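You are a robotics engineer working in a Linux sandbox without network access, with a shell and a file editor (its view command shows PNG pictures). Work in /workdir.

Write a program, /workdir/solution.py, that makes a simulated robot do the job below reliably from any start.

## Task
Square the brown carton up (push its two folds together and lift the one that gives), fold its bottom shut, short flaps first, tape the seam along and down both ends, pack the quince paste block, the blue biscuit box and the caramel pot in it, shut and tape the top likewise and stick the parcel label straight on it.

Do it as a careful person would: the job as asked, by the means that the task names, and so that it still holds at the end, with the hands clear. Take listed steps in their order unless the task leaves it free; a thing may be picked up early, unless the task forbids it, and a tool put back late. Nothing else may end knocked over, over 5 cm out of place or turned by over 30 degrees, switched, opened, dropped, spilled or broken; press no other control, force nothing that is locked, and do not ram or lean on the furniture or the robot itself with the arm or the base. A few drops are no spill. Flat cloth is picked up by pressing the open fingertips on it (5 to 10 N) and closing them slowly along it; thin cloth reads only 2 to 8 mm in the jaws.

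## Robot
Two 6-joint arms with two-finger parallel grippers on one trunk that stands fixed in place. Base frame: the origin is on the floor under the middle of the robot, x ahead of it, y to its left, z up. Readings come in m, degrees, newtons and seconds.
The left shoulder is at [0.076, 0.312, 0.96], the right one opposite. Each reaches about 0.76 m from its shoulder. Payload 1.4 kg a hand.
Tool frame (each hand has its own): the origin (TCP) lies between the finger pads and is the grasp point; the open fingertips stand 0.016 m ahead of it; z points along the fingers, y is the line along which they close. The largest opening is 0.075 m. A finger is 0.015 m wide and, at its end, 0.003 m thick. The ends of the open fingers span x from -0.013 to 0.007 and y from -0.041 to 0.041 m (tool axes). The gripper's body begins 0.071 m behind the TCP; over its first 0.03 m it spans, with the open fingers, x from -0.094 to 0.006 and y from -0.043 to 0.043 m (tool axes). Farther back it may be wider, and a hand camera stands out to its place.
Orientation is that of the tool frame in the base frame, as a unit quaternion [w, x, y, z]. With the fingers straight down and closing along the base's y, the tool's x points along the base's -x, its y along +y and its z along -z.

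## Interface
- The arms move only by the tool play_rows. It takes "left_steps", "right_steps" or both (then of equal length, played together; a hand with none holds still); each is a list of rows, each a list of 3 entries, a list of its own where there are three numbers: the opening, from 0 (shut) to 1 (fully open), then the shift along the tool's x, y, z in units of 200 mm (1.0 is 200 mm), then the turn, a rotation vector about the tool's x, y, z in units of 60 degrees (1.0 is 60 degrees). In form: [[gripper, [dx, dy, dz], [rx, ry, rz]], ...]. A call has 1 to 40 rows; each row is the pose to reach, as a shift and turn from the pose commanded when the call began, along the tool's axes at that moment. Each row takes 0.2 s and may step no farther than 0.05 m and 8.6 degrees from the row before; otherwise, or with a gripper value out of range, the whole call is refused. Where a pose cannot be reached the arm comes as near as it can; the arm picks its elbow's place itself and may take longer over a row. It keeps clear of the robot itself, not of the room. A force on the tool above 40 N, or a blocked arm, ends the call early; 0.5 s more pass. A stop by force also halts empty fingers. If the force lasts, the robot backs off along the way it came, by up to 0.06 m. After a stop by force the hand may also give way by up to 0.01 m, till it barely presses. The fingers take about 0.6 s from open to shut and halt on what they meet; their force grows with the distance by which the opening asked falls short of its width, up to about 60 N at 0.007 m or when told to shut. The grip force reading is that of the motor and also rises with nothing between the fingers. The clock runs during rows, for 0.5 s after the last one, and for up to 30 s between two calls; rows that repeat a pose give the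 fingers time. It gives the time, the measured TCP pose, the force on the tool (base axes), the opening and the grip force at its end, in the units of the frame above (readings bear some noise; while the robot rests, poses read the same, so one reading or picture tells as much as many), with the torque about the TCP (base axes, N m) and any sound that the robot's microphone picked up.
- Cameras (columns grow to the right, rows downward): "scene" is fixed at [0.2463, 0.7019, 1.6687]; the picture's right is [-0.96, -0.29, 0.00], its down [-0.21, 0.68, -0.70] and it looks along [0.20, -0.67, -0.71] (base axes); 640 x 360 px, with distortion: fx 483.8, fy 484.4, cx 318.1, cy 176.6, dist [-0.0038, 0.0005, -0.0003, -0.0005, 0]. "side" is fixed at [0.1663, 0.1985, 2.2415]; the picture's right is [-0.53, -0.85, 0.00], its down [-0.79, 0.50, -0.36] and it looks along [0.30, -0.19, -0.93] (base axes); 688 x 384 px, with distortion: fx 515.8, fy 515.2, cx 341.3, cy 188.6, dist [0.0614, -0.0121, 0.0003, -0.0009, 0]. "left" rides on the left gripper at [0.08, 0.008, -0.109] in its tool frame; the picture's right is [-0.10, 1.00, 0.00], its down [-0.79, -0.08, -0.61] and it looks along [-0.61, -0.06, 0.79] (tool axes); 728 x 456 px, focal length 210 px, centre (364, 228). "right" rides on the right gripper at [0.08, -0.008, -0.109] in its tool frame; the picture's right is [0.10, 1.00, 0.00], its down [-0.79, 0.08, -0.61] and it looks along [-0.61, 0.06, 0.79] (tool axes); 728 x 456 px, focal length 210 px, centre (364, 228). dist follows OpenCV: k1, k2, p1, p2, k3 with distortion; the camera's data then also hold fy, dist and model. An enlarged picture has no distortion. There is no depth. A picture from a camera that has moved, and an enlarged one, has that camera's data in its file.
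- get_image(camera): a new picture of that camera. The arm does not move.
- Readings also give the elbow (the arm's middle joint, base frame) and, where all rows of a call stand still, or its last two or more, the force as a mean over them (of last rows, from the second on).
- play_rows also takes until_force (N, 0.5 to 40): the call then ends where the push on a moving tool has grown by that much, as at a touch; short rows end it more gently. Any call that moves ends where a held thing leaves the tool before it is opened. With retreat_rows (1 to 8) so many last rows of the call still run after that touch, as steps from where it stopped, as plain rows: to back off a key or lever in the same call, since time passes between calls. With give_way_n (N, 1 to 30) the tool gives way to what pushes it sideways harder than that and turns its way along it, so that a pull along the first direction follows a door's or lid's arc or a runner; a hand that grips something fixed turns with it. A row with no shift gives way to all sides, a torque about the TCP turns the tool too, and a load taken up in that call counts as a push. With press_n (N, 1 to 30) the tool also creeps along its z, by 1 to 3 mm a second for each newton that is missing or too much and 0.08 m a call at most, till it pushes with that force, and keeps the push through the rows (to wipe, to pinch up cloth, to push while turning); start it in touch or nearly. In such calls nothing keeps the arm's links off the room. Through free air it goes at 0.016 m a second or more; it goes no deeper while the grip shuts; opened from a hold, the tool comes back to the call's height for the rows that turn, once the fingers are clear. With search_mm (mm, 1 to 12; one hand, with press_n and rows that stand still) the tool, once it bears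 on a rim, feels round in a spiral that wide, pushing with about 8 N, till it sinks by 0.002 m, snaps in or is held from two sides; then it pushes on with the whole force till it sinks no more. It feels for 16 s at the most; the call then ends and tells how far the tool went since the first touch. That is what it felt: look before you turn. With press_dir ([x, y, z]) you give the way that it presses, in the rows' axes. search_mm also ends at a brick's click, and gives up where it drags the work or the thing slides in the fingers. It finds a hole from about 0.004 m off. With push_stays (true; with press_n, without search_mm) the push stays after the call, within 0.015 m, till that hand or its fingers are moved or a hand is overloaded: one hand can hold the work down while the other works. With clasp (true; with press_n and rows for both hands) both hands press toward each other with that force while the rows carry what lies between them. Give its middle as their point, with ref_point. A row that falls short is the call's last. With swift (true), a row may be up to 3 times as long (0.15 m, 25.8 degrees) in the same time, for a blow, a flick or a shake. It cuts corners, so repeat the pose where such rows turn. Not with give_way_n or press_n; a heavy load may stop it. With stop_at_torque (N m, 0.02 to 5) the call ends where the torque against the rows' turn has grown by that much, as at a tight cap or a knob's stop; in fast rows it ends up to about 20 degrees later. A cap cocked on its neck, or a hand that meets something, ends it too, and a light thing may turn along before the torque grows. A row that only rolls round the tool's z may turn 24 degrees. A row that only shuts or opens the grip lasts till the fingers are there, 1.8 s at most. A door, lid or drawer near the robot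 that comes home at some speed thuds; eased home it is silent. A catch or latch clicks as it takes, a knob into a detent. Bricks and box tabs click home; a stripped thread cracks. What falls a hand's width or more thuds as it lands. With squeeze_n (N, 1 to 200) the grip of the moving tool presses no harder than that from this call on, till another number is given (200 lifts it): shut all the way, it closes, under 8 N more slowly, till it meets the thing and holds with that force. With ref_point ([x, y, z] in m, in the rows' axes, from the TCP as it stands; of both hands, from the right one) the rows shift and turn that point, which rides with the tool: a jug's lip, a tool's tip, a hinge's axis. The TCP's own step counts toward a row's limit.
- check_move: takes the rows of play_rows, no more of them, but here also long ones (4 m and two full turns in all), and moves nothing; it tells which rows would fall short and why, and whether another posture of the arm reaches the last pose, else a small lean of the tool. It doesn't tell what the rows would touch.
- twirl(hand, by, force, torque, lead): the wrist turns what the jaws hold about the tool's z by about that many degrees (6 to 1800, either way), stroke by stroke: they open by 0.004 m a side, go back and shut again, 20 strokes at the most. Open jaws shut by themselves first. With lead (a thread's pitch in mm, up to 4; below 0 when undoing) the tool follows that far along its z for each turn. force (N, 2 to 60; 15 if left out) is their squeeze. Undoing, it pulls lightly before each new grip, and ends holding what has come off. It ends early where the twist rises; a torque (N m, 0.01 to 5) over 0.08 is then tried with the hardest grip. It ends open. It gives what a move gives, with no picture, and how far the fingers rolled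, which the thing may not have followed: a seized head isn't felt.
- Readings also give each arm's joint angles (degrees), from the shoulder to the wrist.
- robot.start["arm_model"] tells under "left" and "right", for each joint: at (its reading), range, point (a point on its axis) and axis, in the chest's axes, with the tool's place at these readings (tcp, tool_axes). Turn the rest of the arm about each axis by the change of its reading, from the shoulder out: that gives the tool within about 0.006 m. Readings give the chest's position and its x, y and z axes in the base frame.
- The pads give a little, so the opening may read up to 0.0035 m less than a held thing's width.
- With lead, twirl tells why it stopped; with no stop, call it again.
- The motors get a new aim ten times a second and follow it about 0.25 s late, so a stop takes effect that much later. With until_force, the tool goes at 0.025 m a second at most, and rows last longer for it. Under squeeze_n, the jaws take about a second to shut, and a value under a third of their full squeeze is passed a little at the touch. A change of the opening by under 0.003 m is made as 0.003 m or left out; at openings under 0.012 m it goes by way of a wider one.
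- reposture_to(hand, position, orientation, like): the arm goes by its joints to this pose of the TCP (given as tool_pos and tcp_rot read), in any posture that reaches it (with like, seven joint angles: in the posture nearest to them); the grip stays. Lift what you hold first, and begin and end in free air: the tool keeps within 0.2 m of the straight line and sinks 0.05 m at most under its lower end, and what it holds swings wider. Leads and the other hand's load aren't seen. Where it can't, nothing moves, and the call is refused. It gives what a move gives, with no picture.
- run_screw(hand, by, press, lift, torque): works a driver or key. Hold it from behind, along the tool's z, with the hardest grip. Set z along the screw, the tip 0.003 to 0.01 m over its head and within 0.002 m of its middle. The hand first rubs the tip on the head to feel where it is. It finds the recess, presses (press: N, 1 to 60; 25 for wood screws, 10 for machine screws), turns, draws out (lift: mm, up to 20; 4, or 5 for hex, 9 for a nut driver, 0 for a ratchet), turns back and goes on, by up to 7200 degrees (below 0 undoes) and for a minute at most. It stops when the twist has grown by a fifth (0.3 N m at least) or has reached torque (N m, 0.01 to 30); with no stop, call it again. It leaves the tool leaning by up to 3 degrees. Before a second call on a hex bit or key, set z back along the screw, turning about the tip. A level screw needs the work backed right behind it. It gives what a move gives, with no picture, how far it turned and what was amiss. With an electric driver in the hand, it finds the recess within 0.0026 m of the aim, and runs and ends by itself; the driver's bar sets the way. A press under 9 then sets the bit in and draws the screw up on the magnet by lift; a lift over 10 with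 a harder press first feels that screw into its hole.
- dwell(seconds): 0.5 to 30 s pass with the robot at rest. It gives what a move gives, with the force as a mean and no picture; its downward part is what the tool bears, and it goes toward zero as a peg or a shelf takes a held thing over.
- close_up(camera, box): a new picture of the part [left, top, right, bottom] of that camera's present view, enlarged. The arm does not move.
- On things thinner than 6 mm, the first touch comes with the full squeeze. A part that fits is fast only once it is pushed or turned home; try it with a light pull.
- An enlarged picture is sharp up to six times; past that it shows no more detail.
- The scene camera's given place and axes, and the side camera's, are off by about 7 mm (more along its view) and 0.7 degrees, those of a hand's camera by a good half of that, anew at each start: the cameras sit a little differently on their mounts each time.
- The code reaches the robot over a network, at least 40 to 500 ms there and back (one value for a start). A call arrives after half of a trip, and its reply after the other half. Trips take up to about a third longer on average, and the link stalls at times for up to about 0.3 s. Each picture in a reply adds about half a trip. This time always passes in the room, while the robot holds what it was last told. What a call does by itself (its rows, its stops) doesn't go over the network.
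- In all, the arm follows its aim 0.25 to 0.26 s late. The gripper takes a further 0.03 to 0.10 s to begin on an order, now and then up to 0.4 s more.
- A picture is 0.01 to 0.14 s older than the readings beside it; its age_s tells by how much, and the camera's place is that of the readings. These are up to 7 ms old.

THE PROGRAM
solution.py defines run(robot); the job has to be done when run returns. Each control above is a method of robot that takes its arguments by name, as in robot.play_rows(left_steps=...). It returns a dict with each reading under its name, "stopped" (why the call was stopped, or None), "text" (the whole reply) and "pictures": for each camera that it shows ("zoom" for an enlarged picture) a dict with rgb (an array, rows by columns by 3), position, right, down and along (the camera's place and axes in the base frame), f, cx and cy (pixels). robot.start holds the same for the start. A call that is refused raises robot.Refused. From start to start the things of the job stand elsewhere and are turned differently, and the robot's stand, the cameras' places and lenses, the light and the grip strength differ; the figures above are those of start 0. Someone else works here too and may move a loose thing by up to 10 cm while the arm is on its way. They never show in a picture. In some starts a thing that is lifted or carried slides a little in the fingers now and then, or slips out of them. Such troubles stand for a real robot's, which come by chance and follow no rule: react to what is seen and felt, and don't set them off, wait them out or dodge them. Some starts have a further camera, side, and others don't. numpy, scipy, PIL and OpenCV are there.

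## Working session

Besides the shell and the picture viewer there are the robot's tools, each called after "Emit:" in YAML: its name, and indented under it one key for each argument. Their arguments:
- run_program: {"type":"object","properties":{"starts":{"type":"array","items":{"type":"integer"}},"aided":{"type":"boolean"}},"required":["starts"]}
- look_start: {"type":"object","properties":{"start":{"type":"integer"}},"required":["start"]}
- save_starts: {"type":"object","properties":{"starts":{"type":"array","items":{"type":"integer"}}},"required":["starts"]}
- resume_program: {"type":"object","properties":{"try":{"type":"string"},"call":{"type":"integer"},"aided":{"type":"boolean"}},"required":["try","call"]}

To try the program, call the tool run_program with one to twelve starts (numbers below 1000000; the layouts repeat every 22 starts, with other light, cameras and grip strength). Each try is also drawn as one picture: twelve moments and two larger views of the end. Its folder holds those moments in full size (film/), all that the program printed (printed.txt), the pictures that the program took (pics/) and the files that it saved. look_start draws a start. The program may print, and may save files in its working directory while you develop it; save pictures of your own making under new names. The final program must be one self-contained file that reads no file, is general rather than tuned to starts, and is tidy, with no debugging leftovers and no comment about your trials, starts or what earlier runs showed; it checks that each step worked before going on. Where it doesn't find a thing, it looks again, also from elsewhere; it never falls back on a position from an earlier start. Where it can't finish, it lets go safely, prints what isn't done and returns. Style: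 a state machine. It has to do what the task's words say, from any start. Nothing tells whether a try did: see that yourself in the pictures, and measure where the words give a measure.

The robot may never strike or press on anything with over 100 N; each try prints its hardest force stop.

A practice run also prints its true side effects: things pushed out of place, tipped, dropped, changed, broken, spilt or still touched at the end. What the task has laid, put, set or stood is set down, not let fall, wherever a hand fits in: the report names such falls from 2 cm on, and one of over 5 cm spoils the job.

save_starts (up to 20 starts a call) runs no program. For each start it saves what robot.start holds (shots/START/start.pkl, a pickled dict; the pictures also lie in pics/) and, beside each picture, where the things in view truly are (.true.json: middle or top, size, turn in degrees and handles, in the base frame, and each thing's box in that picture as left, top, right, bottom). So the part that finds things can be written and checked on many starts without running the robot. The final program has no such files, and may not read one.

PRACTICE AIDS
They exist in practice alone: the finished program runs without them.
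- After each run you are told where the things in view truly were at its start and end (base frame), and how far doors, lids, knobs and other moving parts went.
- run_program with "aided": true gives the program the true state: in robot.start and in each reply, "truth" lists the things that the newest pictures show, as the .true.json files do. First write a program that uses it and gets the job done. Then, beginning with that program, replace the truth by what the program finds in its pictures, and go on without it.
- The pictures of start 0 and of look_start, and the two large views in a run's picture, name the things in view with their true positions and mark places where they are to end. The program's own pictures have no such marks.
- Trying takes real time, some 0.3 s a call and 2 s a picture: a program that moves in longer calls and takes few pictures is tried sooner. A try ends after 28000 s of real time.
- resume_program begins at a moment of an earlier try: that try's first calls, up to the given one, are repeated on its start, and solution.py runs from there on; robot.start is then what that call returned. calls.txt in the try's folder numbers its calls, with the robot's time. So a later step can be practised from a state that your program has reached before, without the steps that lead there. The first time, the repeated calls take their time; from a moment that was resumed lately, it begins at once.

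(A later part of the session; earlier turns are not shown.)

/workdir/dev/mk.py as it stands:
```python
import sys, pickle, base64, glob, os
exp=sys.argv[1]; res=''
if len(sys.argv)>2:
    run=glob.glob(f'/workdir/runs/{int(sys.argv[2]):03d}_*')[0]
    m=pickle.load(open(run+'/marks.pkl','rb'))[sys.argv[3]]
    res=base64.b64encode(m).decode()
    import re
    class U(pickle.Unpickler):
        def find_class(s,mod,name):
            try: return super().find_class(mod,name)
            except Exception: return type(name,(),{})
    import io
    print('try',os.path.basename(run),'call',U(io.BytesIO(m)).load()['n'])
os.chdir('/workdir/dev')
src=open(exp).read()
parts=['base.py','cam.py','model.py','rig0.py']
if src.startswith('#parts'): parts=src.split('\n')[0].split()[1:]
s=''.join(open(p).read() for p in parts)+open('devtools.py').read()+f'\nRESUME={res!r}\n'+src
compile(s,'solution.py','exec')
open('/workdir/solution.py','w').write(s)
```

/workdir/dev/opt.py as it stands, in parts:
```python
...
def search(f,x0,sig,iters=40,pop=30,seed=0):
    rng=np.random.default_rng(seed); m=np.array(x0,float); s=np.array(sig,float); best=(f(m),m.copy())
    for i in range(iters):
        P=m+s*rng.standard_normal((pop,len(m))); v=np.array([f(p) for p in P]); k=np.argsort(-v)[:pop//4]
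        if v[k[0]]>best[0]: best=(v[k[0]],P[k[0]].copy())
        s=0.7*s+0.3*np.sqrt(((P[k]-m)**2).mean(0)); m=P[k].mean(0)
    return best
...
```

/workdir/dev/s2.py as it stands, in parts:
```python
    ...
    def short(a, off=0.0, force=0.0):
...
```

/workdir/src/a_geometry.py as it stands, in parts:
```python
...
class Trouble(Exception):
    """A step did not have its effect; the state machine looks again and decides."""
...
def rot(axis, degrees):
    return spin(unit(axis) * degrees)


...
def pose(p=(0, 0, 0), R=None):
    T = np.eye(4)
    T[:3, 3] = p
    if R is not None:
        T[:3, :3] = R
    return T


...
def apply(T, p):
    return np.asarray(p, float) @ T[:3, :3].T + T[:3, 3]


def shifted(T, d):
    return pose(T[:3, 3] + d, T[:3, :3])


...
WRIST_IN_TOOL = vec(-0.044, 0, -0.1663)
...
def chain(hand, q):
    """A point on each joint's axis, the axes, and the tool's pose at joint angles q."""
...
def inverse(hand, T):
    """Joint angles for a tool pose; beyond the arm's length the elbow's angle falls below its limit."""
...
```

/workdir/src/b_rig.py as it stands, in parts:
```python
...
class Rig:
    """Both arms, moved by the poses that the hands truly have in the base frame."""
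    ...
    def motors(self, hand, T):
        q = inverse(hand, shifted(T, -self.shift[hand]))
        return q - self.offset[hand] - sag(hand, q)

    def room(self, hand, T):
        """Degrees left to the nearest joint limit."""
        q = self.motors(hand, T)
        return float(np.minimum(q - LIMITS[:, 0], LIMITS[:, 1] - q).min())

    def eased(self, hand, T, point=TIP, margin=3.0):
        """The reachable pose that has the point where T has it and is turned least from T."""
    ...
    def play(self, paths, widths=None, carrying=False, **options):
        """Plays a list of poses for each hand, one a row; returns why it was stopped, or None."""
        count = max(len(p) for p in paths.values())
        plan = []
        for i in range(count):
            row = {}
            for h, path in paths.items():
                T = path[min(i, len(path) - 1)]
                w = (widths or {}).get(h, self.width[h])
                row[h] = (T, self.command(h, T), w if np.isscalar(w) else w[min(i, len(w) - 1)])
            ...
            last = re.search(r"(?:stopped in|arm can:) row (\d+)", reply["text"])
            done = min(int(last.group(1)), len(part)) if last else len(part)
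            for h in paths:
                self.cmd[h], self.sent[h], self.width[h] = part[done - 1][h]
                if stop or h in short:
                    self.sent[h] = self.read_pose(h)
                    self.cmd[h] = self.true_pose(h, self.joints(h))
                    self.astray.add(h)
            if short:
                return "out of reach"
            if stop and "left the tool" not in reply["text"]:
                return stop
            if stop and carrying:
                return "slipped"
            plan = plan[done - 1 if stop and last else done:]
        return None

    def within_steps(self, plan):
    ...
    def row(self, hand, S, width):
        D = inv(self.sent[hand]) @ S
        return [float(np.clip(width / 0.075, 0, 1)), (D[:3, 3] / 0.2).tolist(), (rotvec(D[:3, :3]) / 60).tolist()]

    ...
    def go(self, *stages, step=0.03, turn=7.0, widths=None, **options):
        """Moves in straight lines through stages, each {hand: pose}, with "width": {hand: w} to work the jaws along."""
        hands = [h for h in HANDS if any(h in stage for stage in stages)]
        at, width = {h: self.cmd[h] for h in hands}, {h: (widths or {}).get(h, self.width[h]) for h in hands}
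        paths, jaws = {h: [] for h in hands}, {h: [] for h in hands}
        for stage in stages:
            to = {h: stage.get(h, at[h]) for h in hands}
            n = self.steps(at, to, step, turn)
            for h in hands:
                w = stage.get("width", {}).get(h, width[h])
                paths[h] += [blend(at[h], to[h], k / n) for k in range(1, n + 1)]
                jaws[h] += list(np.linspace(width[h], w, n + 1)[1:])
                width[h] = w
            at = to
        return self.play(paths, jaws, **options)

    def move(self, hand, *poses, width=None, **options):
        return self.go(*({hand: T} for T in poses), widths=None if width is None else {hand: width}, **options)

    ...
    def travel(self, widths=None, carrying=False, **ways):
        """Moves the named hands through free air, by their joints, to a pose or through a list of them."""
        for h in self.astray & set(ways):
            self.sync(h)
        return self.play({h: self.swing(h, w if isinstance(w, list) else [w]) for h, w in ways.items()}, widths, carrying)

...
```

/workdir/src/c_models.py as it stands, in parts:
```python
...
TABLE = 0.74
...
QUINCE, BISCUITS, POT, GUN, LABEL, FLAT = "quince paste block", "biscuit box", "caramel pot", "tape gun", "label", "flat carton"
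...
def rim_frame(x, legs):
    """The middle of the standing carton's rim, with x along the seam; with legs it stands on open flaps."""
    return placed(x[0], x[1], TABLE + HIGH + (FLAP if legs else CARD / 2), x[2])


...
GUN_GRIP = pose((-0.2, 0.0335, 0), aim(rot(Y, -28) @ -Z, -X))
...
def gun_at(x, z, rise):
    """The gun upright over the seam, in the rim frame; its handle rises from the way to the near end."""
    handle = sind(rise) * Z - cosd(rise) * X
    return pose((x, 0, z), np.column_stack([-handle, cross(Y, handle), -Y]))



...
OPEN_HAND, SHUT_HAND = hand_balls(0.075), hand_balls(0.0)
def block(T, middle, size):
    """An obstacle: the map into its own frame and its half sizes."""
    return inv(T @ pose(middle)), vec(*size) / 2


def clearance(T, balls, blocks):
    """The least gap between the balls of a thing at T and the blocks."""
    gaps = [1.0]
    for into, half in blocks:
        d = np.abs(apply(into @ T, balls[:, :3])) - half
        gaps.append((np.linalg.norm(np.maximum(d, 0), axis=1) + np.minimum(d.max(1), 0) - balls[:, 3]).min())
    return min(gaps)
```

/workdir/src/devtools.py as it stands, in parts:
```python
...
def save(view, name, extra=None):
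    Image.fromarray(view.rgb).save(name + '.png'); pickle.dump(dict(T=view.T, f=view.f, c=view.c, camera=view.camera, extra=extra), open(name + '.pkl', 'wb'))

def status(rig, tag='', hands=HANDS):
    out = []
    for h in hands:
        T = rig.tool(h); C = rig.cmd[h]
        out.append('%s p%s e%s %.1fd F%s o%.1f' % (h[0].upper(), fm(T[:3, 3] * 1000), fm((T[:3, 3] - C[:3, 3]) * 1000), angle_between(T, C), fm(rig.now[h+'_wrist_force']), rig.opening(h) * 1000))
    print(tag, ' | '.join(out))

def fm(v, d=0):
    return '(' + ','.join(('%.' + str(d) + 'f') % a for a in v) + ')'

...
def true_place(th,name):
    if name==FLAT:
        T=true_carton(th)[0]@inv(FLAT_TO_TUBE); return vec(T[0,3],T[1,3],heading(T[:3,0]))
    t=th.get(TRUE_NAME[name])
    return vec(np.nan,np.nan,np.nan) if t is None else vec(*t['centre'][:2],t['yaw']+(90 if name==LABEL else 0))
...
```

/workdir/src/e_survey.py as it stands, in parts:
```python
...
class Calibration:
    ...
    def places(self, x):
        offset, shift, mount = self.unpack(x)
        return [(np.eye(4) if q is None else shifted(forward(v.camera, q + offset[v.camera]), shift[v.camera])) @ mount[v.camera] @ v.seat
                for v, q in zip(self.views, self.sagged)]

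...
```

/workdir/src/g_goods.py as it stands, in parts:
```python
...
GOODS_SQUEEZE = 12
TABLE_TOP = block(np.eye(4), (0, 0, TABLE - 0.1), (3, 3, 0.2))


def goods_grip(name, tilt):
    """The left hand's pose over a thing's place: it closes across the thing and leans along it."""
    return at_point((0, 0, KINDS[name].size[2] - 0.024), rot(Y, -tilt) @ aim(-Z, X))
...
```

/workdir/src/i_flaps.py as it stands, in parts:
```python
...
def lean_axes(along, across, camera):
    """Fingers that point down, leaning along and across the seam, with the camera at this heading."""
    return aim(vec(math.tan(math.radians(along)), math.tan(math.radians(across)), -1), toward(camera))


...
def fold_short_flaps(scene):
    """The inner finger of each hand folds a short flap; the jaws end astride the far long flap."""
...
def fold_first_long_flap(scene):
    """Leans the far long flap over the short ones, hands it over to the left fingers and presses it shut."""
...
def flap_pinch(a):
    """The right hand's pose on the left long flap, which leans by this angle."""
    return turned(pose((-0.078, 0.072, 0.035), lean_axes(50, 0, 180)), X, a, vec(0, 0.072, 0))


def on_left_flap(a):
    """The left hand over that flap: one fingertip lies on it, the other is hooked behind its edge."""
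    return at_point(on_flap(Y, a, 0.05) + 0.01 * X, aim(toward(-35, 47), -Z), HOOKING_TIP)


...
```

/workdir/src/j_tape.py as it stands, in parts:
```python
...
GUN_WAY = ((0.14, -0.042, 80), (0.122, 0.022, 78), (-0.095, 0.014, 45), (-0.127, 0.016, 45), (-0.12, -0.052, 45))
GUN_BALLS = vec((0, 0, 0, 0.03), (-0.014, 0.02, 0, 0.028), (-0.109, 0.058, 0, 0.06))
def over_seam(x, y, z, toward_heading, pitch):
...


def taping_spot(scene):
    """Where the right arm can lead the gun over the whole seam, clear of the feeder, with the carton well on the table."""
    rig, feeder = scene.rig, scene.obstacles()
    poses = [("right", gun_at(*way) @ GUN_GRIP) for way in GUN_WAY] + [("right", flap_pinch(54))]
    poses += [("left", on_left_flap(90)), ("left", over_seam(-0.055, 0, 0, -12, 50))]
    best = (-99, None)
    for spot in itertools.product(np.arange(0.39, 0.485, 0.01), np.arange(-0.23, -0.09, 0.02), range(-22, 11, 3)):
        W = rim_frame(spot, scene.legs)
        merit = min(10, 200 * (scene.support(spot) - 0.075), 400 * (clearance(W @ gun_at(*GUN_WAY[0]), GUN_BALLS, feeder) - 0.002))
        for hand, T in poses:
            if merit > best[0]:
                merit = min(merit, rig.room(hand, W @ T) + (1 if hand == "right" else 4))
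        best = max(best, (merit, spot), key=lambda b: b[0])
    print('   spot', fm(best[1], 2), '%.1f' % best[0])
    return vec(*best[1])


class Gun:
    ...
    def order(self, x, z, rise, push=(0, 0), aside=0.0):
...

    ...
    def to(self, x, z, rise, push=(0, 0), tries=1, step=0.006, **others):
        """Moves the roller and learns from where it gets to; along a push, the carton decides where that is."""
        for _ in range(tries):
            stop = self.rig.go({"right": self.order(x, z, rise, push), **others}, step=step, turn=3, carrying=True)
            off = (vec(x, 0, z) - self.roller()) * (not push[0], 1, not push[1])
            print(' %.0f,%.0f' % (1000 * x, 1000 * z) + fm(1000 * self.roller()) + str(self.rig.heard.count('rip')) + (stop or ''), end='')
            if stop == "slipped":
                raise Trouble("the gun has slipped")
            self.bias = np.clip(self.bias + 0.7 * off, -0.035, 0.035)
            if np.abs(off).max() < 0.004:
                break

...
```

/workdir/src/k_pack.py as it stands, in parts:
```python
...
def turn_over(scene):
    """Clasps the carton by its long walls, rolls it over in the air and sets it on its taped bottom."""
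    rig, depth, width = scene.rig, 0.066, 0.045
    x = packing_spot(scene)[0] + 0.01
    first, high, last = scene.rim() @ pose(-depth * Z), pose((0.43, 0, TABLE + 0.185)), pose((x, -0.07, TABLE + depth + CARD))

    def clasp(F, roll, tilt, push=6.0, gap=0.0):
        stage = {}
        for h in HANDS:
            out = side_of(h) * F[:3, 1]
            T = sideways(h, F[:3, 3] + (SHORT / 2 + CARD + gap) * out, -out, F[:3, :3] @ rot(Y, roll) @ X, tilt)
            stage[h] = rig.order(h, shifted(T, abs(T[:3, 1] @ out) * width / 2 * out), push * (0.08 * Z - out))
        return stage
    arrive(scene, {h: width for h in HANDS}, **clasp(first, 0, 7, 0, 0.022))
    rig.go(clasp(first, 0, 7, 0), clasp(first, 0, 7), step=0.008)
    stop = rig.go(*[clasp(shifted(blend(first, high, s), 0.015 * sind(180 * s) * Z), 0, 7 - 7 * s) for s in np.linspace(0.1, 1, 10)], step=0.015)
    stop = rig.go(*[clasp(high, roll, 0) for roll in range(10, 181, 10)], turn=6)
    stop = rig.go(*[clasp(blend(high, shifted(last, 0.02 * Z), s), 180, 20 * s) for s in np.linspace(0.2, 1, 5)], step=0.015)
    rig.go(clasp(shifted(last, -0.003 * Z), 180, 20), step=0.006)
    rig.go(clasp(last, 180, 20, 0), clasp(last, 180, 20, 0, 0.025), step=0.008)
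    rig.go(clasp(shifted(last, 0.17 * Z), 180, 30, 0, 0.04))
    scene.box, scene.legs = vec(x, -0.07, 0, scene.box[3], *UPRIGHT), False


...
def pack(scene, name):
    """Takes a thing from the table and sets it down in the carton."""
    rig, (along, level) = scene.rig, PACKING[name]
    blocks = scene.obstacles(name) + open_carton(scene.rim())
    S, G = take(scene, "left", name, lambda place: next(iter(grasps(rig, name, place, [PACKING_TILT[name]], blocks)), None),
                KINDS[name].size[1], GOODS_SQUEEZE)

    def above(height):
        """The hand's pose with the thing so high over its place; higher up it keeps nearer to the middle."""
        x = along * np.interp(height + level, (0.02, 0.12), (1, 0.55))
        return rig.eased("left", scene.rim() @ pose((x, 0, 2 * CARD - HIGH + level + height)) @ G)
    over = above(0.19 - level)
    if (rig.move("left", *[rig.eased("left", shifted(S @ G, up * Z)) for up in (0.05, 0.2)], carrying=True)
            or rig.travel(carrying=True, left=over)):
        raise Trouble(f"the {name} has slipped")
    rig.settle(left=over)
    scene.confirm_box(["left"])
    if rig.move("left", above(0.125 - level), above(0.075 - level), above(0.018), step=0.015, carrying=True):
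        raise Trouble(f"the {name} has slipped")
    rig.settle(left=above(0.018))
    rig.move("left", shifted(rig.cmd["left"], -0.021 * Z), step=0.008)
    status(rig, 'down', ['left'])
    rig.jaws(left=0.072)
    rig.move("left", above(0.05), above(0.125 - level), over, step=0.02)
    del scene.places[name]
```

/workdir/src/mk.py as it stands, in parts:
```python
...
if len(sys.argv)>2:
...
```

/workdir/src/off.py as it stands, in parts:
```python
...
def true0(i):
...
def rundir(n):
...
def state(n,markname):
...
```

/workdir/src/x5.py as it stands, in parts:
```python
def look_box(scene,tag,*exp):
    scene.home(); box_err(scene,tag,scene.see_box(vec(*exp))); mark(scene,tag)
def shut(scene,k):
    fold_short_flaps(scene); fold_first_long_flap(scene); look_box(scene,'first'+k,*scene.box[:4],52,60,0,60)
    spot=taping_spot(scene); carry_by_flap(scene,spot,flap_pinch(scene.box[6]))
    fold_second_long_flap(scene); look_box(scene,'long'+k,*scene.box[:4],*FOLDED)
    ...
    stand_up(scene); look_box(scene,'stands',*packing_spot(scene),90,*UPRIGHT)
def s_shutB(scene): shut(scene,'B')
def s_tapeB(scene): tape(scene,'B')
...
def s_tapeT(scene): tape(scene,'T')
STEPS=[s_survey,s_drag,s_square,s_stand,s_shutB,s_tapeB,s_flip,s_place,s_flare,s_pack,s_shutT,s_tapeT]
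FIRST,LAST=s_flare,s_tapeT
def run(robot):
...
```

Emit:
resume_program:
  try: "066_start13"
  call: 244
  aided: true

```text
start 13: the program ran to its end; ended at 707 s after 171 calls; force stops 0; side effects: gal gun is still touched; picture: runs/067_start13/film.png
truly, at the start (base frame, m): brown carton middle [0.475, -0.08, 0.742], turned -90.0 degrees; quince paste block middle [0.361, 0.182, 0.758], turned -178.0 degrees; brown carton inside top [0.43, -0.08, 0.813], turned -90.0 degrees; blue biscuit box middle [0.61, 0.275, 0.761], turned -114.0 degrees; caramel pot middle [0.45, 0.358, 0.764], turned 125.0 degrees; parcel label middle [0.665, 0.11, 0.815], turned -90.0 degrees; brown carton front bottom flap middle [0.389, -0.08, 0.742], turned to 0.0 degrees (shut 90.0, open 0.0); brown carton left bottom flap middle [0.393, -0.045, 0.748], turned to 0.0 degrees (shut 90.0, open 0.0); brown carton back bottom flap middle [0.389, -0.22, 0.751], turned to 0.0 degrees (shut 90.0, open 0.0); brown carton right bottom flap middle [0.393, -0.255, 0.744], turned to -0.0 degrees (shut 90.0, open 0.0); brown carton left wall middle [0.475, -0.045, 0.748], turned to 2.0 degrees (shut 90.0, open 0.0); brown carton back wall middle [0.475, -0.22, 0.751], turned to 178.0 degrees (shut 90.0, open 0.0); brown carton right wall middle [0.475, -0.255, 0.744], turned to 2.0 degrees (shut 90.0, open 0.0); brown carton left top flap middle [0.557, -0.045, 0.748], turned to 0.0 degrees (shut 90.0, open 0.0); brown carton front top flap middle [0.561, -0.08, 0.742], turned to 0.0 degrees (shut 90.0, open 0.0); brown carton back top flap middle [0.561, -0.22, 0.751], turned to 0.0 degrees (shut 90.0, open 0.0)
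truly, at the end (base frame, m): brown carton middle [0.418, -0.113, 0.793], turned 27.0 degrees; quince paste block middle [0.484, -0.219, 0.773], turned 27.0 degrees; brown carton inside top [0.451, -0.177, 0.748], turned 27.0 degrees; blue biscuit box middle [0.471, -0.163, 0.767], turned 21.0 degrees; caramel pot middle [0.402, -0.244, 0.771], turned 7.0 degrees; parcel label middle [0.665, 0.11, 0.815], turned -90.0 degrees; red tape gun middle [0.524, -0.285, 1.016], turned 2.0 degrees; brown carton front top flap middle [0.418, -0.114, 0.879], turned to 1.0 degrees (shut 90.0, open 0.0); brown carton left top flap middle [0.387, -0.21, 0.841], turned to 86.6 degrees (shut 90.0, open 0.0); brown carton back top flap middle [0.471, -0.218, 0.867], turned to 48.3 degrees (shut 90.0, open 0.0); brown carton left wall middle [0.355, -0.226, 0.792], turned to 90.0 degrees (shut 90.0, open 0.0); brown carton right top flap middle [0.514, -0.145, 0.841], turned to 86.5 degrees (shut 90.0, open 0.0); brown carton back wall middle [0.483, -0.242, 0.792], turned to 90.0 degrees (shut 90.0, open 0.0); brown carton left bottom flap middle [0.387, -0.21, 0.746], turned to 89.7 degrees (shut 90.0, open 0.0); brown carton front bottom flap middle [0.434, -0.145, 0.742], turned to 90.0 degrees (shut 90.0, open 0.0); brown carton back bottom flap middle [0.467, -0.21, 0.742], turned to 89.9 degrees (shut 90.0, open 0.0)
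truly, parts that move: brown carton front bottom flap turns from 90 (shut) to 0 (open) degrees: 0 at the start, 0 to 90.2 on the way, 90 at the end; brown carton left bottom flap turns from 90 (shut) to 0 (open) degrees: 0 at the start, 0 to 89.9 on the way, 89.7 at the end; brown carton back bottom flap turns from 90 (shut) to 0 (open) degrees: 0 at the start, 0 to 90.2 on the way, 89.9 at the end; brown carton right bottom flap turns from 90 (shut) to 0 (open) degrees: -0 at the start, -0 to 89.9 on the way, 89.7 at the end; brown carton left wall turns from 90 (shut) to 0 (open) degrees: 2 at the start, 2 to 90 on the way, 90 at the end; brown carton back wall turns from 90 (shut) to 0 (open) degrees: 178 at the start, 90 to 178 on the way, 90 at the end; brown carton right wall turns from 90 (shut) to 0 (open) degrees: 2 at the start, 2 to 90 on the way, 90 at the end; brown carton left top flap turns from 90 (shut) to 0 (open) degrees: 0 at the start, -75.7 to 117.5 on the way, 86.6 at the end
tage biscuit box True
   confirm (-0,1,-0) 0.92
down L p(418,33,781) e(-2,-1,1) 0.5d F(1,0,-0) o48.5
   q (370,-94,-85) yaw-90 tilt0   b (26,5,-75) yaw86 tilt3   c (-66,0,-72) yaw61 tilt0
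   confirm (-1,0,0) 0.91
down L p(420,28,818) e(-1,-3,-3) 0.4d F(-1,0,-3) o51.8
   q (21,6,-37) yaw85 tilt3   b (26,5,-75) yaw86 tilt3   c (-66,0,-72) yaw61 tilt0
packed box (411,4,86,90,-2,-37,-4,-38) e (6,-0,-0,-1,1,7,0,7)  a0.94
MARK packed 352 t 598.5
   confirm (-1,2,-0) 0.88
firstT box (413,3,86,90,49,87,-3,87) e (5,0,-0,-0,-0,-24,1,-23)  a0.92
MARK firstT 374 t 645.8
   spot (0.43,-0.15,2.00) 8.1
   confirm (-0,-1,0) 0.89
   [384 play_rows] right hand out of reach, approached as far as the arm can: row 6 (row 6: the arm would meet the robot's body; short by 0.003 m and 1.0 degrees)
leaned T: sq90.0 bb=90 bt=49 fb=90 ft=10 lb=90 lt=87 rb=90 rt=86 p(427,-147,793) x(-0.01,-0.00,1.00) y(-1.00,-0.07,-0.01)
 L p(336,278,1075) e(1,1,-0) 0.5d F(0,-1,-0) o33.8 | R p(346,-85,874) e(0,0,0) 0.0d F(4,2,5) o2.9
slid (-5,33,10)
taken T: sq90.0 bb=90 bt=49 fb=90 ft=10 lb=90 lt=87 rt=86 p(426,-147,792) x(-0.00,0.00,1.00) y(-1.00,-0.07,-0.00)
 L p(434,-109,925) e(39,-39,82) 16.6d F(-1,-0,12) o36.6 | R p(346,-85,873) e(-0,-0,-0) 0.5d F(3,3,3) o2.9
   [389 play_rows] right hand out of reach, approached as far as the arm can: row 1 (row 1: the arm would meet the robot's body; short by 0.002 m and 5.0 degrees)
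   [391 play_rows] right hand out of reach, approached as far as the arm can: row 1 (row 1: the arm would meet the robot's body; short by 0.002 m and 6.0 degrees)
out T: sq90.0 bb=90 bt=49 fb=90 ft=4 lb=90 lt=87 rt=86 p(426,-148,792) x(0.00,-0.00,1.00) y(-1.00,-0.08,0.00)
 L p(433,-108,919) e(38,-38,76) 15.8d F(0,-1,8) o36.6 | R p(338,-86,864) e(0,0,0) 0.0d F(1,2,3) o17.9
   [393 play_rows] left hand out of reach, approached as far as the arm can: row 8 (row 8: the arm would meet the other arm; short by 0.008 m and 1.0 degrees)
shut T: sq90.0 bb=90 bt=49 fb=90 ft=4 lb=90 lt=87 rt=86 p(426,-148,792) x(0.00,0.00,1.00) y(-1.00,-0.08,0.00)
 L p(429,-118,899) e(-0,-0,0) 0.0d F(-0,-2,15) o36.6 | R p(338,-86,864) e(-1,-0,-0) 0.3d F(0,3,3) o17.9
   [396 play_rows] left hand out of reach, approached as far as the arm can: row 1 (row 1: the arm would meet the other arm; short by 0.008 m and 1.0 degrees)
longT box (450,-178,27,90,48,86,1,87) e (-10,13,-13,-0,-7,-28,50,-31)  a0.29
MARK longT 402 t 686.7
 slid (-0.2,-0.3,0.3) [[79.  6.]]   confirm (14,-14,13) 0.85
TROUBLE the carton has moved
```

```bash
cd /workdir/src
cat > x6.py <<'E'
def run(robot):
    rig=Rig(robot); out=[]
    h='right'
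    for name,R in (('lean',lean_axes(50,0,180)),('camfwd',lean_axes(0,0,0)),('camback',lean_axes(0,0,180)),('camleft',lean_axes(0,0,90)),('roll',rot(X,50)@lean_axes(50,0,180))):
        for z in (0.8,0.88,1.0):
            line=[]
            for y in (0.0,-0.06,-0.12,-0.18,-0.24):
                xs=np.arange(0.44,0.13,-0.008)
                rows=[rig.row(h,pose((x,y,z),R),0.075) for x in xs]
                try: r=robot.check_move(right_steps=rows)
                except robot.Refused as e: print('refused',e); continue
                out.append((name,R,y,z,xs,r['text']))
    pickle.dump(out,open('probe.pkl','wb')); print(out[0][-1][:700])
E
python3 mk.py x6.py
```

```text
(no output)
```

Emit:
run_program:
  starts: [13]

```text
start 13: the program ran to its end; ended at 13 s after 75 calls; force stops 0; side effects: none; picture: runs/068_start13/film.png
truly, at the start (base frame, m): brown carton middle [0.475, -0.08, 0.742], turned -90.0 degrees; quince paste block middle [0.361, 0.182, 0.758], turned -178.0 degrees; brown carton inside top [0.43, -0.08, 0.813], turned -90.0 degrees; blue biscuit box middle [0.61, 0.275, 0.761], turned -114.0 degrees; caramel pot middle [0.45, 0.358, 0.764], turned 125.0 degrees; parcel label middle [0.665, 0.11, 0.815], turned -90.0 degrees; brown carton front bottom flap middle [0.389, -0.08, 0.742], turned to 0.0 degrees (shut 90.0, open 0.0); brown carton left bottom flap middle [0.393, -0.045, 0.748], turned to 0.0 degrees (shut 90.0, open 0.0); brown carton back bottom flap middle [0.389, -0.22, 0.751], turned to 0.0 degrees (shut 90.0, open 0.0); brown carton right bottom flap middle [0.393, -0.255, 0.744], turned to -0.0 degrees (shut 90.0, open 0.0); brown carton left wall middle [0.475, -0.045, 0.748],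 turned to 2.0 degrees (shut 90.0, open 0.0); brown carton back wall middle [0.475, -0.22, 0.751], turned to 178.0 degrees (shut 90.0, open 0.0); brown carton right wall middle [0.475, -0.255, 0.744], turned to 2.0 degrees (shut 90.0, open 0.0); brown carton left top flap middle [0.557, -0.045, 0.748], turned to 0.0 degrees (shut 90.0, open 0.0); brown carton front top flap middle [0.561, -0.08, 0.742], turned to 0.0 degrees (shut 90.0, open 0.0); brown carton back top flap middle [0.561, -0.22, 0.751], turned to 0.0 degrees (shut 90.0, open 0.0)
truly, at the end (base frame, m): brown carton middle [0.475, -0.08, 0.742], turned -90.0 degrees; quince paste block middle [0.361, 0.182, 0.758], turned -178.0 degrees; brown carton inside top [0.43, -0.08, 0.813], turned -90.0 degrees; blue biscuit box middle [0.61, 0.275, 0.761], turned -114.0 degrees; caramel pot middle [0.45, 0.358, 0.764], turned 125.0 degrees; parcel label middle [0.665, 0.11, 0.815], turned -90.0 degrees; brown carton front bottom flap middle [0.389, -0.08, 0.742], turned to 0.0 degrees (shut 90.0, open 0.0); brown carton left bottom flap middle [0.393, -0.045, 0.748], turned to 0.0 degrees (shut 90.0, open 0.0); brown carton back bottom flap middle [0.389, -0.22, 0.751], turned to 0.0 degrees (shut 90.0, open 0.0); brown carton right bottom flap middle [0.393, -0.255, 0.744], turned to -0.0 degrees (shut 90.0, open 0.0); brown carton left wall middle [0.475, -0.045, 0.748], turned to 2.0 degrees (shut 90.0, open 0.0); brown carton back wall middle [0.475, -0.22, 0.751], turned to 178.0 degrees (shut 90.0, open 0.0); brown carton right wall middle [0.475, -0.255, 0.744], turned to 2.0 degrees (shut 90.0, open 0.0); brown carton left top flap middle [0.557, -0.045, 0.748], turned to 0.0 degrees (shut 90.0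, open 0.0); brown carton front top flap middle [0.561, -0.08, 0.742], turned to 0.0 degrees (shut 90.0, open 0.0); brown carton back top flap middle [0.561, -0.22, 0.751], turned to 0.0 degrees (shut 90.0, open 0.0)
truly, parts that move: brown carton front bottom flap turns from 90 (shut) to 0 (open) degrees: 0 at the start, 0 to 0 on the way, 0 at the end; brown carton left bottom flap turns from 90 (shut) to 0 (open) degrees: 0 at the start, 0 to 0 on the way, 0 at the end; brown carton back bottom flap turns from 90 (shut) to 0 (open) degrees: 0 at the start, 0 to 0 on the way, 0 at the end; brown carton right bottom flap turns from 90 (shut) to 0 (open) degrees: -0 at the start, -0 to -0 on the way, -0 at the end; brown carton left wall turns from 90 (shut) to 0 (open) degrees: 2 at the start, 2 to 2 on the way, 2 at the end; brown carton back wall turns from 90 (shut) to 0 (open) degrees: 178 at the start, 178 to 178 on the way, 178 at the end; brown carton right wall turns from 90 (shut) to 0 (open) degrees: 2 at the start, 2 to 2 on the way, 2 at the end; brown carton left top flap turns from 90 (shut) to 0 (open) degrees: 0 at the start, 0 to 0 on the way, 0 at the end
right hand would fall short: row 16, 17, 18, 19, 20, 21, 22, 23, 24, 25, 26, 27, 28, 29, 30, 31, 32, 33, 34, 35, 36, 37, 38, 39 (row 16: the arm would meet the robot's body; short by 0.004 m and 0.0 degrees; no clear posture reaches the last pose from here)
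```

```bash
cd /workdir; cat > /tmp/t.py <<'E'
exec(open('/workdir/src/off.py').read())
D=pickle.load(open(rundir('68:13')+'/probe.pkl','rb'))
for name,R,y,z,xs,t in D:
    m=re.search(r'\(row (\d+): (.*?); short by ([\d.]+)',t)
    if not m: print(name,y,z,'ok'); continue
    k=int(m.group(1))-1; x=xs[k]+float(m.group(3)); T=pose((x,y,z),R)
    if 'body' not in m.group(2): print(name,y,z,'x%.3f'%x,m.group(2)[:30]); continue
    P=chain('right',inverse('right',T))[0]
    print(name,y,z,'x%.0f'%(1000*x),'cam',fm(1000*apply(T,(0.08,-0.008,-0.109))),'wr',fm(1000*P[4]),'j4',fm(1000*P[3]),'flare',fm(1000*apply(T,(-.094,0,-.08))))
E
python3 /tmp/t.py | grep -v "joint\|reach" | head -60
```

```text
lean 0.0 0.8 x324 cam (189,-8,809) wr (225,-0,941) j4 (207,-32,1005) flare (323,-0,923)
lean -0.06 0.8 x324 cam (189,-68,809) wr (225,-60,941) j4 (201,-94,1002) flare (323,-60,923)
lean -0.12 0.8 x324 cam (189,-128,809) wr (225,-120,941) j4 (194,-154,998) flare (323,-120,923)
lean -0.18 0.8 x324 cam (189,-188,809) wr (225,-180,941) j4 (183,-210,994) flare (323,-180,923)
lean -0.24 0.8 x324 cam (189,-248,809) wr (225,-240,941) j4 (173,-259,990) flare (323,-240,923)
lean 0.0 0.88 x145 cam (10,-8,889) wr (46,-0,1021) j4 (46,4,1094) flare (144,-0,1003)
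lean -0.06 0.88 ok
lean -0.12 0.88 ok
lean -0.18 0.88 x233 cam (98,-188,889) wr (134,-180,1021) j4 (113,-213,1083) flare (232,-180,1003)
lean -0.24 0.88 x260 cam (125,-248,889) wr (161,-240,1021) j4 (115,-267,1072) flare (259,-240,1003)
lean 0.0 1.0 x145 cam (10,-8,1009) wr (46,-0,1141) j4 (46,4,1214) flare (144,-0,1123)
lean -0.06 1.0 ok
lean -0.12 1.0 ok
camback 0.0 0.8 x172 cam (92,-8,909) wr (216,0,966) j4 (216,0,1040) flare (266,-0,880)
camback -0.06 0.8 x171 cam (91,-68,909) wr (215,-60,966) j4 (215,-60,1040) flare (265,-60,880)
camback -0.12 0.8 x171 cam (91,-128,909) wr (215,-120,966) j4 (215,-120,1040) flare (265,-120,880)
camback -0.18 0.8 x172 cam (92,-188,909) wr (216,-180,966) j4 (216,-180,1040) flare (266,-180,880)
camback -0.24 0.8 x195 cam (115,-248,909) wr (239,-240,966) j4 (239,-240,1040) flare (289,-240,880)
camback -0.06 0.88 ok
camback -0.12 0.88 ok
camback -0.18 0.88 ok
camback -0.24 0.88 x192 cam (112,-248,989) wr (236,-240,1046) j4 (236,-240,1120) flare (286,-240,960)
camleft -0.18 0.8 x227 cam (219,-100,909) wr (227,-224,966) j4 (227,-224,1040) flare (227,-274,880)
camleft -0.24 0.8 x227 cam (219,-160,909) wr (227,-284,966) j4 (227,-284,1040) flare (227,-334,880)
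camleft -0.24 0.88 x191 cam (183,-160,989) wr (191,-284,1046) j4 (191,-284,1120) flare (191,-334,960)
roll 0.0 0.8 x324 cam (189,-12,800) wr (225,-108,890) j4 (181,-158,922) flare (323,-95,879)
roll -0.06 0.8 x324 cam (189,-72,800) wr (225,-168,890) j4 (172,-210,921) flare (323,-155,879)
roll -0.24 0.8 x324 cam (189,-252,800) wr (225,-348,890) j4 (166,-331,932) flare (323,-335,879)
roll 0.0 0.88 x219 cam (84,-12,880) wr (120,-108,970) j4 (101,-169,1008) flare (218,-95,959)
roll 0.0 1.0 x143 cam (8,-12,1000) wr (44,-108,1090) j4 (48,-161,1142) flare (142,-95,1079)
roll -0.06 1.0 ok
roll -0.12 1.0 ok
roll -0.24 1.0 x233 cam (98,-252,1000) wr (134,-348,1090) j4 (92,-321,1145) flare (232,-335,1079)
```

```bash
cd /workdir/src; python3 - <<'E'
import re
s=open('b_rig.py').read()
s=s.replace('''        """Plays a list of poses for each hand, one a row; returns why it was stopped, or None."""''','''        """Plays a list of poses for each hand, one a row; a stop, a shortfall or the loss of what is carried is trouble."""''')
s=s.replace('''            if short:
                return "out of reach"
            if stop and "left the tool" not in reply["text"]:
                return stop
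            if stop and carrying:
                return "slipped"
            plan = plan[done - 1 if stop and last else done:]
        return None
''','''            if short:
                raise Trouble(f"the {short[0]} hand can't get there")
            if stop and (carrying or "left the tool" not in reply["text"]):
                raise Trouble(stop)
            plan = plan[done - 1 if stop and last else done:]
''')
s=s.replace("        return self.play(","        self.play(").replace("        return self.go(","        self.go(")
open('b_rig.py','w').write(s)
for f in ('g_goods.py','h_square.py','i_flaps.py','j_tape.py'):
    s=open(f).read()
    s=re.sub(r'if (rig\.move\(.*carrying=True\)):\n +raise Trouble\(.*\)\n',r'\1\n',s)
    open(f,'w').write(s)
s=open('k_pack.py').read()
s=s.replace("stop = rig.go","rig.go")
s=s.replace('''    if (rig.move("left", *[rig.eased("left", shifted(S @ G, up * Z)) for up in (0.05, 0.2)], carrying=True)
            or rig.travel(carrying=True, left=over)):
        raise Trouble(f"the {name} has slipped")
''','''    rig.move("left", *[rig.eased("left", shifted(S @ G, up * Z)) for up in (0.05, 0.2)], carrying=True)
    rig.travel(carrying=True, left=over)
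''')
s=re.sub(r'if (rig\.move\(.*carrying=True\)):\n +raise Trouble\(.*\)\n',r'\1\n',s)
s=s.replace("    status(rig, 'down', ['left'])\n","")
open('k_pack.py','w').write(s)
s=open('j_tape.py').read()
s=s.replace("stop = self.rig.go(","self.rig.go(").replace(" + (stop or '')","").replace('''            if stop == "slipped":
                raise Trouble("the gun has slipped")
''','')
s=s.replace('''400 * (clearance(W @ gun_at(*GUN_WAY[0]), GUN_BALLS, feeder) - 0.002))
''','''400 * (clearance(W @ gun_at(*GUN_WAY[0]), GUN_BALLS, feeder) - 0.002),
                    400 * (clearance(W @ flap_pinch(54), OPEN_HAND[-1:], [ROBOT_BODY]) - 0.04))
''').replace("np.arange(0.39, 0.485, 0.01)","np.arange(0.39, 0.505, 0.01)")
open('j_tape.py','w').write(s)
s=open('c_models.py').read()
s=s.replace('''def clearance(''','''TABLE_TOP = block(np.eye(4), (0, 0, TABLE - 0.1), (3, 3, 0.2))
ROBOT_BODY = block(np.eye(4), (0, 0, 0.44), (0.33, 1.2, 0.88))


def clearance(''')
open('c_models.py','w').write(s)
s=open('g_goods.py').read()
s=s.replace("TABLE_TOP = block(np.eye(4), (0, 0, TABLE - 0.1), (3, 3, 0.2))\n","")
open('g_goods.py','w').write(s)
s=open('x5.py').read()
s=s.replace('''def shut(scene,k):
    fold_short_flaps(scene); fold_first_long_flap(scene); look_box(scene,'first'+k,*scene.box[:4],52,60,0,60)
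''','''def first(scene,k):
    fold_short_flaps(scene); fold_first_long_flap(scene); look_box(scene,'first'+k,*scene.box[:4],50,86,0,86)
def shut(scene,k):
''').replace("def s_shutB","def s_firstB(scene): first(scene,'B')\ndef s_firstT(scene): first(scene,'T')\ndef s_shutB").replace("s_stand,s_shutB","s_stand,s_firstB,s_shutB").replace("s_pack,s_shutT","s_pack,s_firstT,s_shutT").replace("FIRST,LAST=s_flare","FIRST,LAST=s_shutT")
open('x5.py','w').write(s)
E
grep -n "carrying=True" ?_*.py | cut -c1-110
cat > /tmp/t.py <<'E'
exec(open('/workdir/src/off.py').read())
scene,rig=state('67:13','firstT')
for i in range(22):
    th=true0(i); scene.places={LABEL:true_place(th,LABEL),GUN:true_place(th,GUN)}
    if np.isnan(scene.places[GUN][0]): del scene.places[GUN]
    print(i,fm(scene.places[LABEL]*(1000,1000,1)),end='')
    taping_spot(scene)
E
time python3 /tmp/t.py
```

```text
g_goods.py:140:    rig.move("left", *[rig.eased("left", shifted(T @ G, lift * Z)) for T in way], carrying=True
h_square.py:111:    rig.move("right", P, *[hand(s, 0.025, approach) for s in np.linspace(0.1, 1, 10)], step=0.
i_flaps.py:138:    rig.move("right", *[blend(W, goal, s) @ G for s in np.linspace(0.1, 1, 10)], step=0.02, tur
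j_tape.py:44:        rig.move("right", *[rig.order("right", shifted(S @ GUN_ON_TABLE @ self.grip, up * Z)) for
j_tape.py:66:            self.rig.go({"right": self.order(x, z, rise, push), **others}, step=step, turn=3, car
j_tape.py:85:        rig.travel(carrying=True, right=rig.order("right", shifted(P, 0.16 * Z)))
k_pack.py:63:    rig.move("left", *[rig.eased("left", shifted(S @ G, up * Z)) for up in (0.05, 0.2)], carrying
k_pack.py:64:    rig.travel(carrying=True, left=over)
k_pack.py:67:    rig.move("left", above(0.125 - level), above(0.075 - level), above(0.018), step=0.015, carryi
0 (722,29,-13)   spot (0.45,-0.21,-7.00) 7.2
1 (624,188,-29)   spot (0.45,-0.21,-7.00) 7.2
2 (659,-113,20)   spot (0.45,-0.21,-7.00) 7.2
3 (755,8,-21)   spot (0.45,-0.21,-7.00) 7.2
4 (702,-113,11)   spot (0.45,-0.21,-7.00) 7.2
5 (684,-47,-18)   spot (0.45,-0.21,-7.00) 7.2
6 (678,137,28)   spot (0.45,-0.21,-7.00) 7.2
7 (699,110,-11)   spot (0.45,-0.21,-7.00) 7.2
8 (756,-34,-10)   spot (0.45,-0.21,-7.00) 7.2
9 (722,13,25)   spot (0.45,-0.21,-7.00) 7.2
10 (642,44,-5)   spot (0.45,-0.21,-7.00) 7.2
11 (696,39,-10)   spot (0.45,-0.21,-7.00) 7.2
12 (651,-144,2)   spot (0.44,-0.23,-10.00) 3.7
13 (665,110,0)   spot (0.45,-0.21,-7.00) 7.2
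14 (665,10,0)   spot (0.45,-0.21,-7.00) 7.2
15 (708,-81,0)   spot (0.45,-0.21,-7.00) 7.2
16 (715,10,0)   spot (0.45,-0.21,-7.00) 7.2
17 (670,68,-3)   spot (0.45,-0.21,-7.00) 7.2
18 (665,-85,18)   spot (0.45,-0.21,-7.00) 7.2
19 (615,110,0)   spot (0.45,-0.21,-7.00) 7.2
20 (630,49,-24)   spot (0.45,-0.21,-7.00) 7.2
21 (668,186,-10)   spot (0.45,-0.21,-7.00) 7.2
real	0m5.249s
user	0m5.327s
sys	0m0.044s
```

```bash
cd /workdir/src; python3 mk.py x5.py 67:13 firstT
```

```text
try 067_start13 call 374
```

Emit:
resume_program:
  try: "067_start13"
  call: 374
  aided: true

```text
start 13: the program ran to its end; ended at 666 s after 9 calls; force stops 1, the hardest at 48 N; side effects: gal carton front top is still touched; gal carton back top is still touched; picture: runs/069_start13/film.png
truly, at the start (base frame, m): brown carton middle [0.475, -0.08, 0.742], turned -90.0 degrees; quince paste block middle [0.361, 0.182, 0.758], turned -178.0 degrees; brown carton inside top [0.43, -0.08, 0.813], turned -90.0 degrees; blue biscuit box middle [0.61, 0.275, 0.761], turned -114.0 degrees; caramel pot middle [0.45, 0.358, 0.764], turned 125.0 degrees; parcel label middle [0.665, 0.11, 0.815], turned -90.0 degrees; brown carton front bottom flap middle [0.389, -0.08, 0.742], turned to 0.0 degrees (shut 90.0, open 0.0); brown carton left bottom flap middle [0.393, -0.045, 0.748], turned to 0.0 degrees (shut 90.0, open 0.0); brown carton back bottom flap middle [0.389, -0.22, 0.751], turned to 0.0 degrees (shut 90.0, open 0.0); brown carton right bottom flap middle [0.393, -0.255, 0.744], turned to -0.0 degrees (shut 90.0, open 0.0); brown carton left wall middle [0.475, -0.045, 0.748], turned to 2.0 degrees (shut 90.0, open 0.0); brown carton back wall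 middle [0.475, -0.22, 0.751], turned to 178.0 degrees (shut 90.0, open 0.0); brown carton right wall middle [0.475, -0.255, 0.744], turned to 2.0 degrees (shut 90.0, open 0.0); brown carton left top flap middle [0.557, -0.045, 0.748], turned to 0.0 degrees (shut 90.0, open 0.0); brown carton front top flap middle [0.561, -0.08, 0.742], turned to 0.0 degrees (shut 90.0, open 0.0); brown carton back top flap middle [0.561, -0.22, 0.751], turned to 0.0 degrees (shut 90.0, open 0.0)
truly, at the end (base frame, m): brown carton middle [0.46, -0.151, 0.805], turned -8.0 degrees; quince paste block middle [0.469, -0.226, 0.814], turned -9.0 degrees; brown carton inside top [0.452, -0.219, 0.756], turned -8.0 degrees; blue biscuit box middle [0.477, -0.224, 0.776], turned -8.0 degrees; caramel pot middle [0.385, -0.217, 0.776], turned -33.0 degrees; parcel label middle [0.665, 0.11, 0.815], turned -90.0 degrees; brown carton left top flap middle [0.378, -0.215, 0.847], turned to 86.7 degrees (shut 90.0, open 0.0); brown carton front top flap middle [0.454, -0.181, 0.879], turned to 45.1 degrees (shut 90.0, open 0.0); brown carton left wall middle [0.345, -0.207, 0.797], turned to 90.0 degrees (shut 90.0, open 0.0); brown carton back top flap middle [0.441, -0.271, 0.871], turned to 48.8 degrees (shut 90.0, open 0.0); brown carton left bottom flap middle [0.382, -0.209, 0.751], turned to 89.7 degrees (shut 90.0, open 0.0); brown carton front bottom flap middle [0.457, -0.183, 0.752], turned to 90.0 degrees (shut 90.0, open 0.0); brown carton right top flap middle [0.519, -0.235, 0.851], turned to 86.5 degrees (shut 90.0, open 0.0); brown carton back wall middle [0.44, -0.293, 0.795], turned to 90.0 degrees (shut 90.0, open 0.0); brown carton back bottom flap middle [0.447, -0.254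, 0.747], turned to 90.0 degrees (shut 90.0, open 0.0); brown carton right bottom flap middle [0.522, -0.228, 0.755], turned to 89.7 degrees (shut 90.0, open 0.0)
truly, parts that move: brown carton front bottom flap turns from 90 (shut) to 0 (open) degrees: 0 at the start, 0 to 90.2 on the way, 90 at the end; brown carton left bottom flap turns from 90 (shut) to 0 (open) degrees: 0 at the start, 0 to 89.9 on the way, 89.7 at the end; brown carton back bottom flap turns from 90 (shut) to 0 (open) degrees: 0 at the start, 0 to 90.2 on the way, 90 at the end; brown carton right bottom flap turns from 90 (shut) to 0 (open) degrees: -0 at the start, -0 to 89.9 on the way, 89.7 at the end; brown carton left wall turns from 90 (shut) to 0 (open) degrees: 2 at the start, 2 to 90 on the way, 90 at the end; brown carton back wall turns from 90 (shut) to 0 (open) degrees: 178 at the start, 90 to 178 on the way, 90 at the end; brown carton right wall turns from 90 (shut) to 0 (open) degrees: 2 at the start, 2 to 90 on the way, 90 at the end; brown carton left top flap turns from 90 (shut) to 0 (open) degrees: 0 at the start, -75.7 to 117.5 on the way, 86.7 at the end
   spot (0.45,-0.21,-7.00) 7.2
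   confirm (-0,-1,0) 0.88
   [383 play_rows] stopped in row 17 (right hand): the force on the tool passed its limit at 48 N (the readings are from after the stop)
TROUBLE stopped in row 17 (right hand): the force on the tool passed its limit at 48 N (the readings are from after the stop); the commanded pose is now the measured one
```

```bash
cd /workdir; cat > /tmp/t.py <<'E'
exec(open('/workdir/src/off.py').read())
scene,rig=state('67:13','firstT')
for spot,legs in (((.45,-.21,-7),False),((.427,-.221,-21),True)):
    W=rim_frame(spot,legs)
    for a in (0,20,40,54):
        T=W@flap_pinch(a); C=rig.order('right',T,-8*Z)
        print(a,fm(rig.motors('right',T)),fm(rig.motors('right',C)),'cam',fm(1000*apply(T,(.08,0,-.109))),'wr',fm(1000*apply(T,WRIST_IN_TOOL)))
im=np.array(Image.open(rundir('69:13')+'/film.png').convert('RGB')); print(im.shape); Image.fromarray(im[600:]).save('/tmp/m.png')
E
python3 /tmp/t.py
```

```text
0 (40,4,137,-1,125,33) (40,6,139,6,122,33) cam (247,-113,887) wr (283,-117,1018)
20 (31,-3,151,-19,108,37) (31,-1,153,-10,107,36) cam (246,-127,884) wr (276,-177,1008)
40 (19,0,162,-44,89,45) (19,3,164,-33,90,44) cam (244,-141,876) wr (269,-229,977)
54 (12,15,168,-70,76,53) (12,17,169,-59,78,52) cam (243,-148,868) wr (266,-258,946)
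0 (44,2,119,31,135,52) (44,4,121,35,130,52) cam (254,-77,956) wr (287,-90,1088)
20 (38,-12,137,10,124,53) (38,-10,140,18,121,52) cam (249,-91,953) wr (266,-146,1077)
40 (30,-20,154,-13,110,58) (30,-18,157,-3,110,56) cam (244,-104,946) wr (247,-196,1047)
54 (24,-19,165,-35,101,64) (24,-17,168,-23,101,62) cam (241,-111,938) wr (237,-223,1015)
(1000, 1280, 3)
```

View /tmp/m.png

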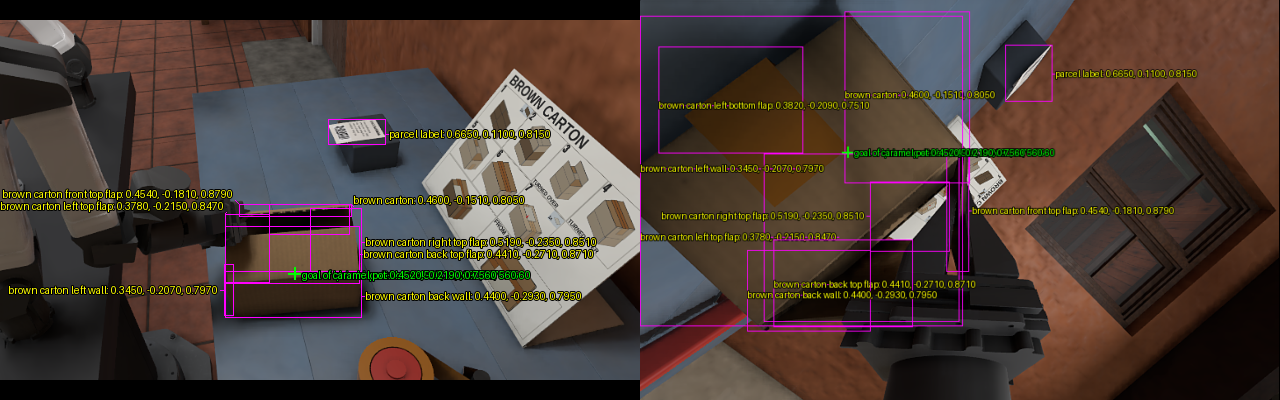

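```bash
cd /workdir; cat > /tmp/t.py <<'E'
exec(open('/workdir/src/off.py').read())
scene,rig=state('67:13','firstT')
for legs in (False,):
  for x in (.45,.475,.50):
    for y in (-.21,-.16,-.11):
      line='%.3f %.2f '%(x,y)
      for hd in (-15,-5,5,15):
        W=rim_frame((x,y,hd),legs)
        g=min(rig.room('right',W@gun_at(*w)@GUN_GRIP) for w in GUN_WAY); e=max(rig.motors('right',W@gun_at(*w)@GUN_GRIP)[2] for w in GUN_WAY)
        l=min(rig.room('left',W@T) for T in (on_left_flap(90),over_seam(-0.055, 0, 0, -12, 50)))
        line+='| %d: g%.0f e%.0f l%.0f p%.0f '%(hd,g,e,l,rig.motors('right',W@flap_pinch(54))[2])
      print(line)
W=rim_frame((.475,-.16,0),False)
for w in GUN_WAY: print(w,fm(rig.motors('right',W@gun_at(*w)@GUN_GRIP)))
E
python3 /tmp/t.py
```

```text
0.450 -0.21 | -15: g-6 e181 l17 p167 | -5: g-0 e162 l4 p167 | 5: g-39 e145 l-28 p165 | 15: g-68 e130 l-52 p159 
0.450 -0.16 | -15: g-9 e184 l41 p162 | -5: g-2 e177 l38 p164 | 5: g-26 e156 l23 p164 | 15: g-59 e139 l-15 p160 
0.450 -0.11 | -15: g-11 e181 l57 p155 | -5: g-6 e181 l57 p159 | 5: g-17 e170 l48 p160 | 15: g-52 e147 l34 p158 
0.475 -0.21 | -15: g-5 e180 l-10 p162 | -5: g-25 e161 l-16 p162 | 5: g-59 e141 l-36 p159 | 15: g-89 e125 l-60 p153 
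0.475 -0.16 | -15: g-7 e182 l32 p157 | -5: g-1 e174 l32 p159 | 5: g-46 e153 l14 p158 | 15: g-80 e134 l-23 p154 
0.475 -0.11 | -15: g-8 e178 l49 p151 | -5: g-3 e178 l50 p154 | 5: g-36 e166 l42 p154 | 15: g-73 e143 l26 p152 
0.500 -0.21 | -15: g-1 e176 l-24 p156 | -5: g-43 e159 l-26 p156 | 5: g-79 e137 l-46 p153 | 15: g-111 e120 l-70 p147 
0.500 -0.16 | -15: g-3 e178 l20 p152 | -5: g-29 e170 l21 p153 | 5: g-66 e149 l-9 p152 | 15: g-102 e129 l-33 p148 
0.500 -0.11 | -15: g-6 e174 l41 p146 | -5: g-18 e173 l42 p149 | 5: g-57 e162 l35 p149 | 15: g-96 e138 l17 p147 
(0.14, -0.042, 80) (-3,74,-3,88,28,82)
(0.122, 0.022, 78) (-3,66,1,94,28,82)
(-0.095, 0.014, 45) (-9,-27,151,28,23,70)
(-0.127, 0.016, 45) (-11,-36,153,39,22,65)
(-0.12, -0.052, 45) (-11,-22,165,12,22,66)
```

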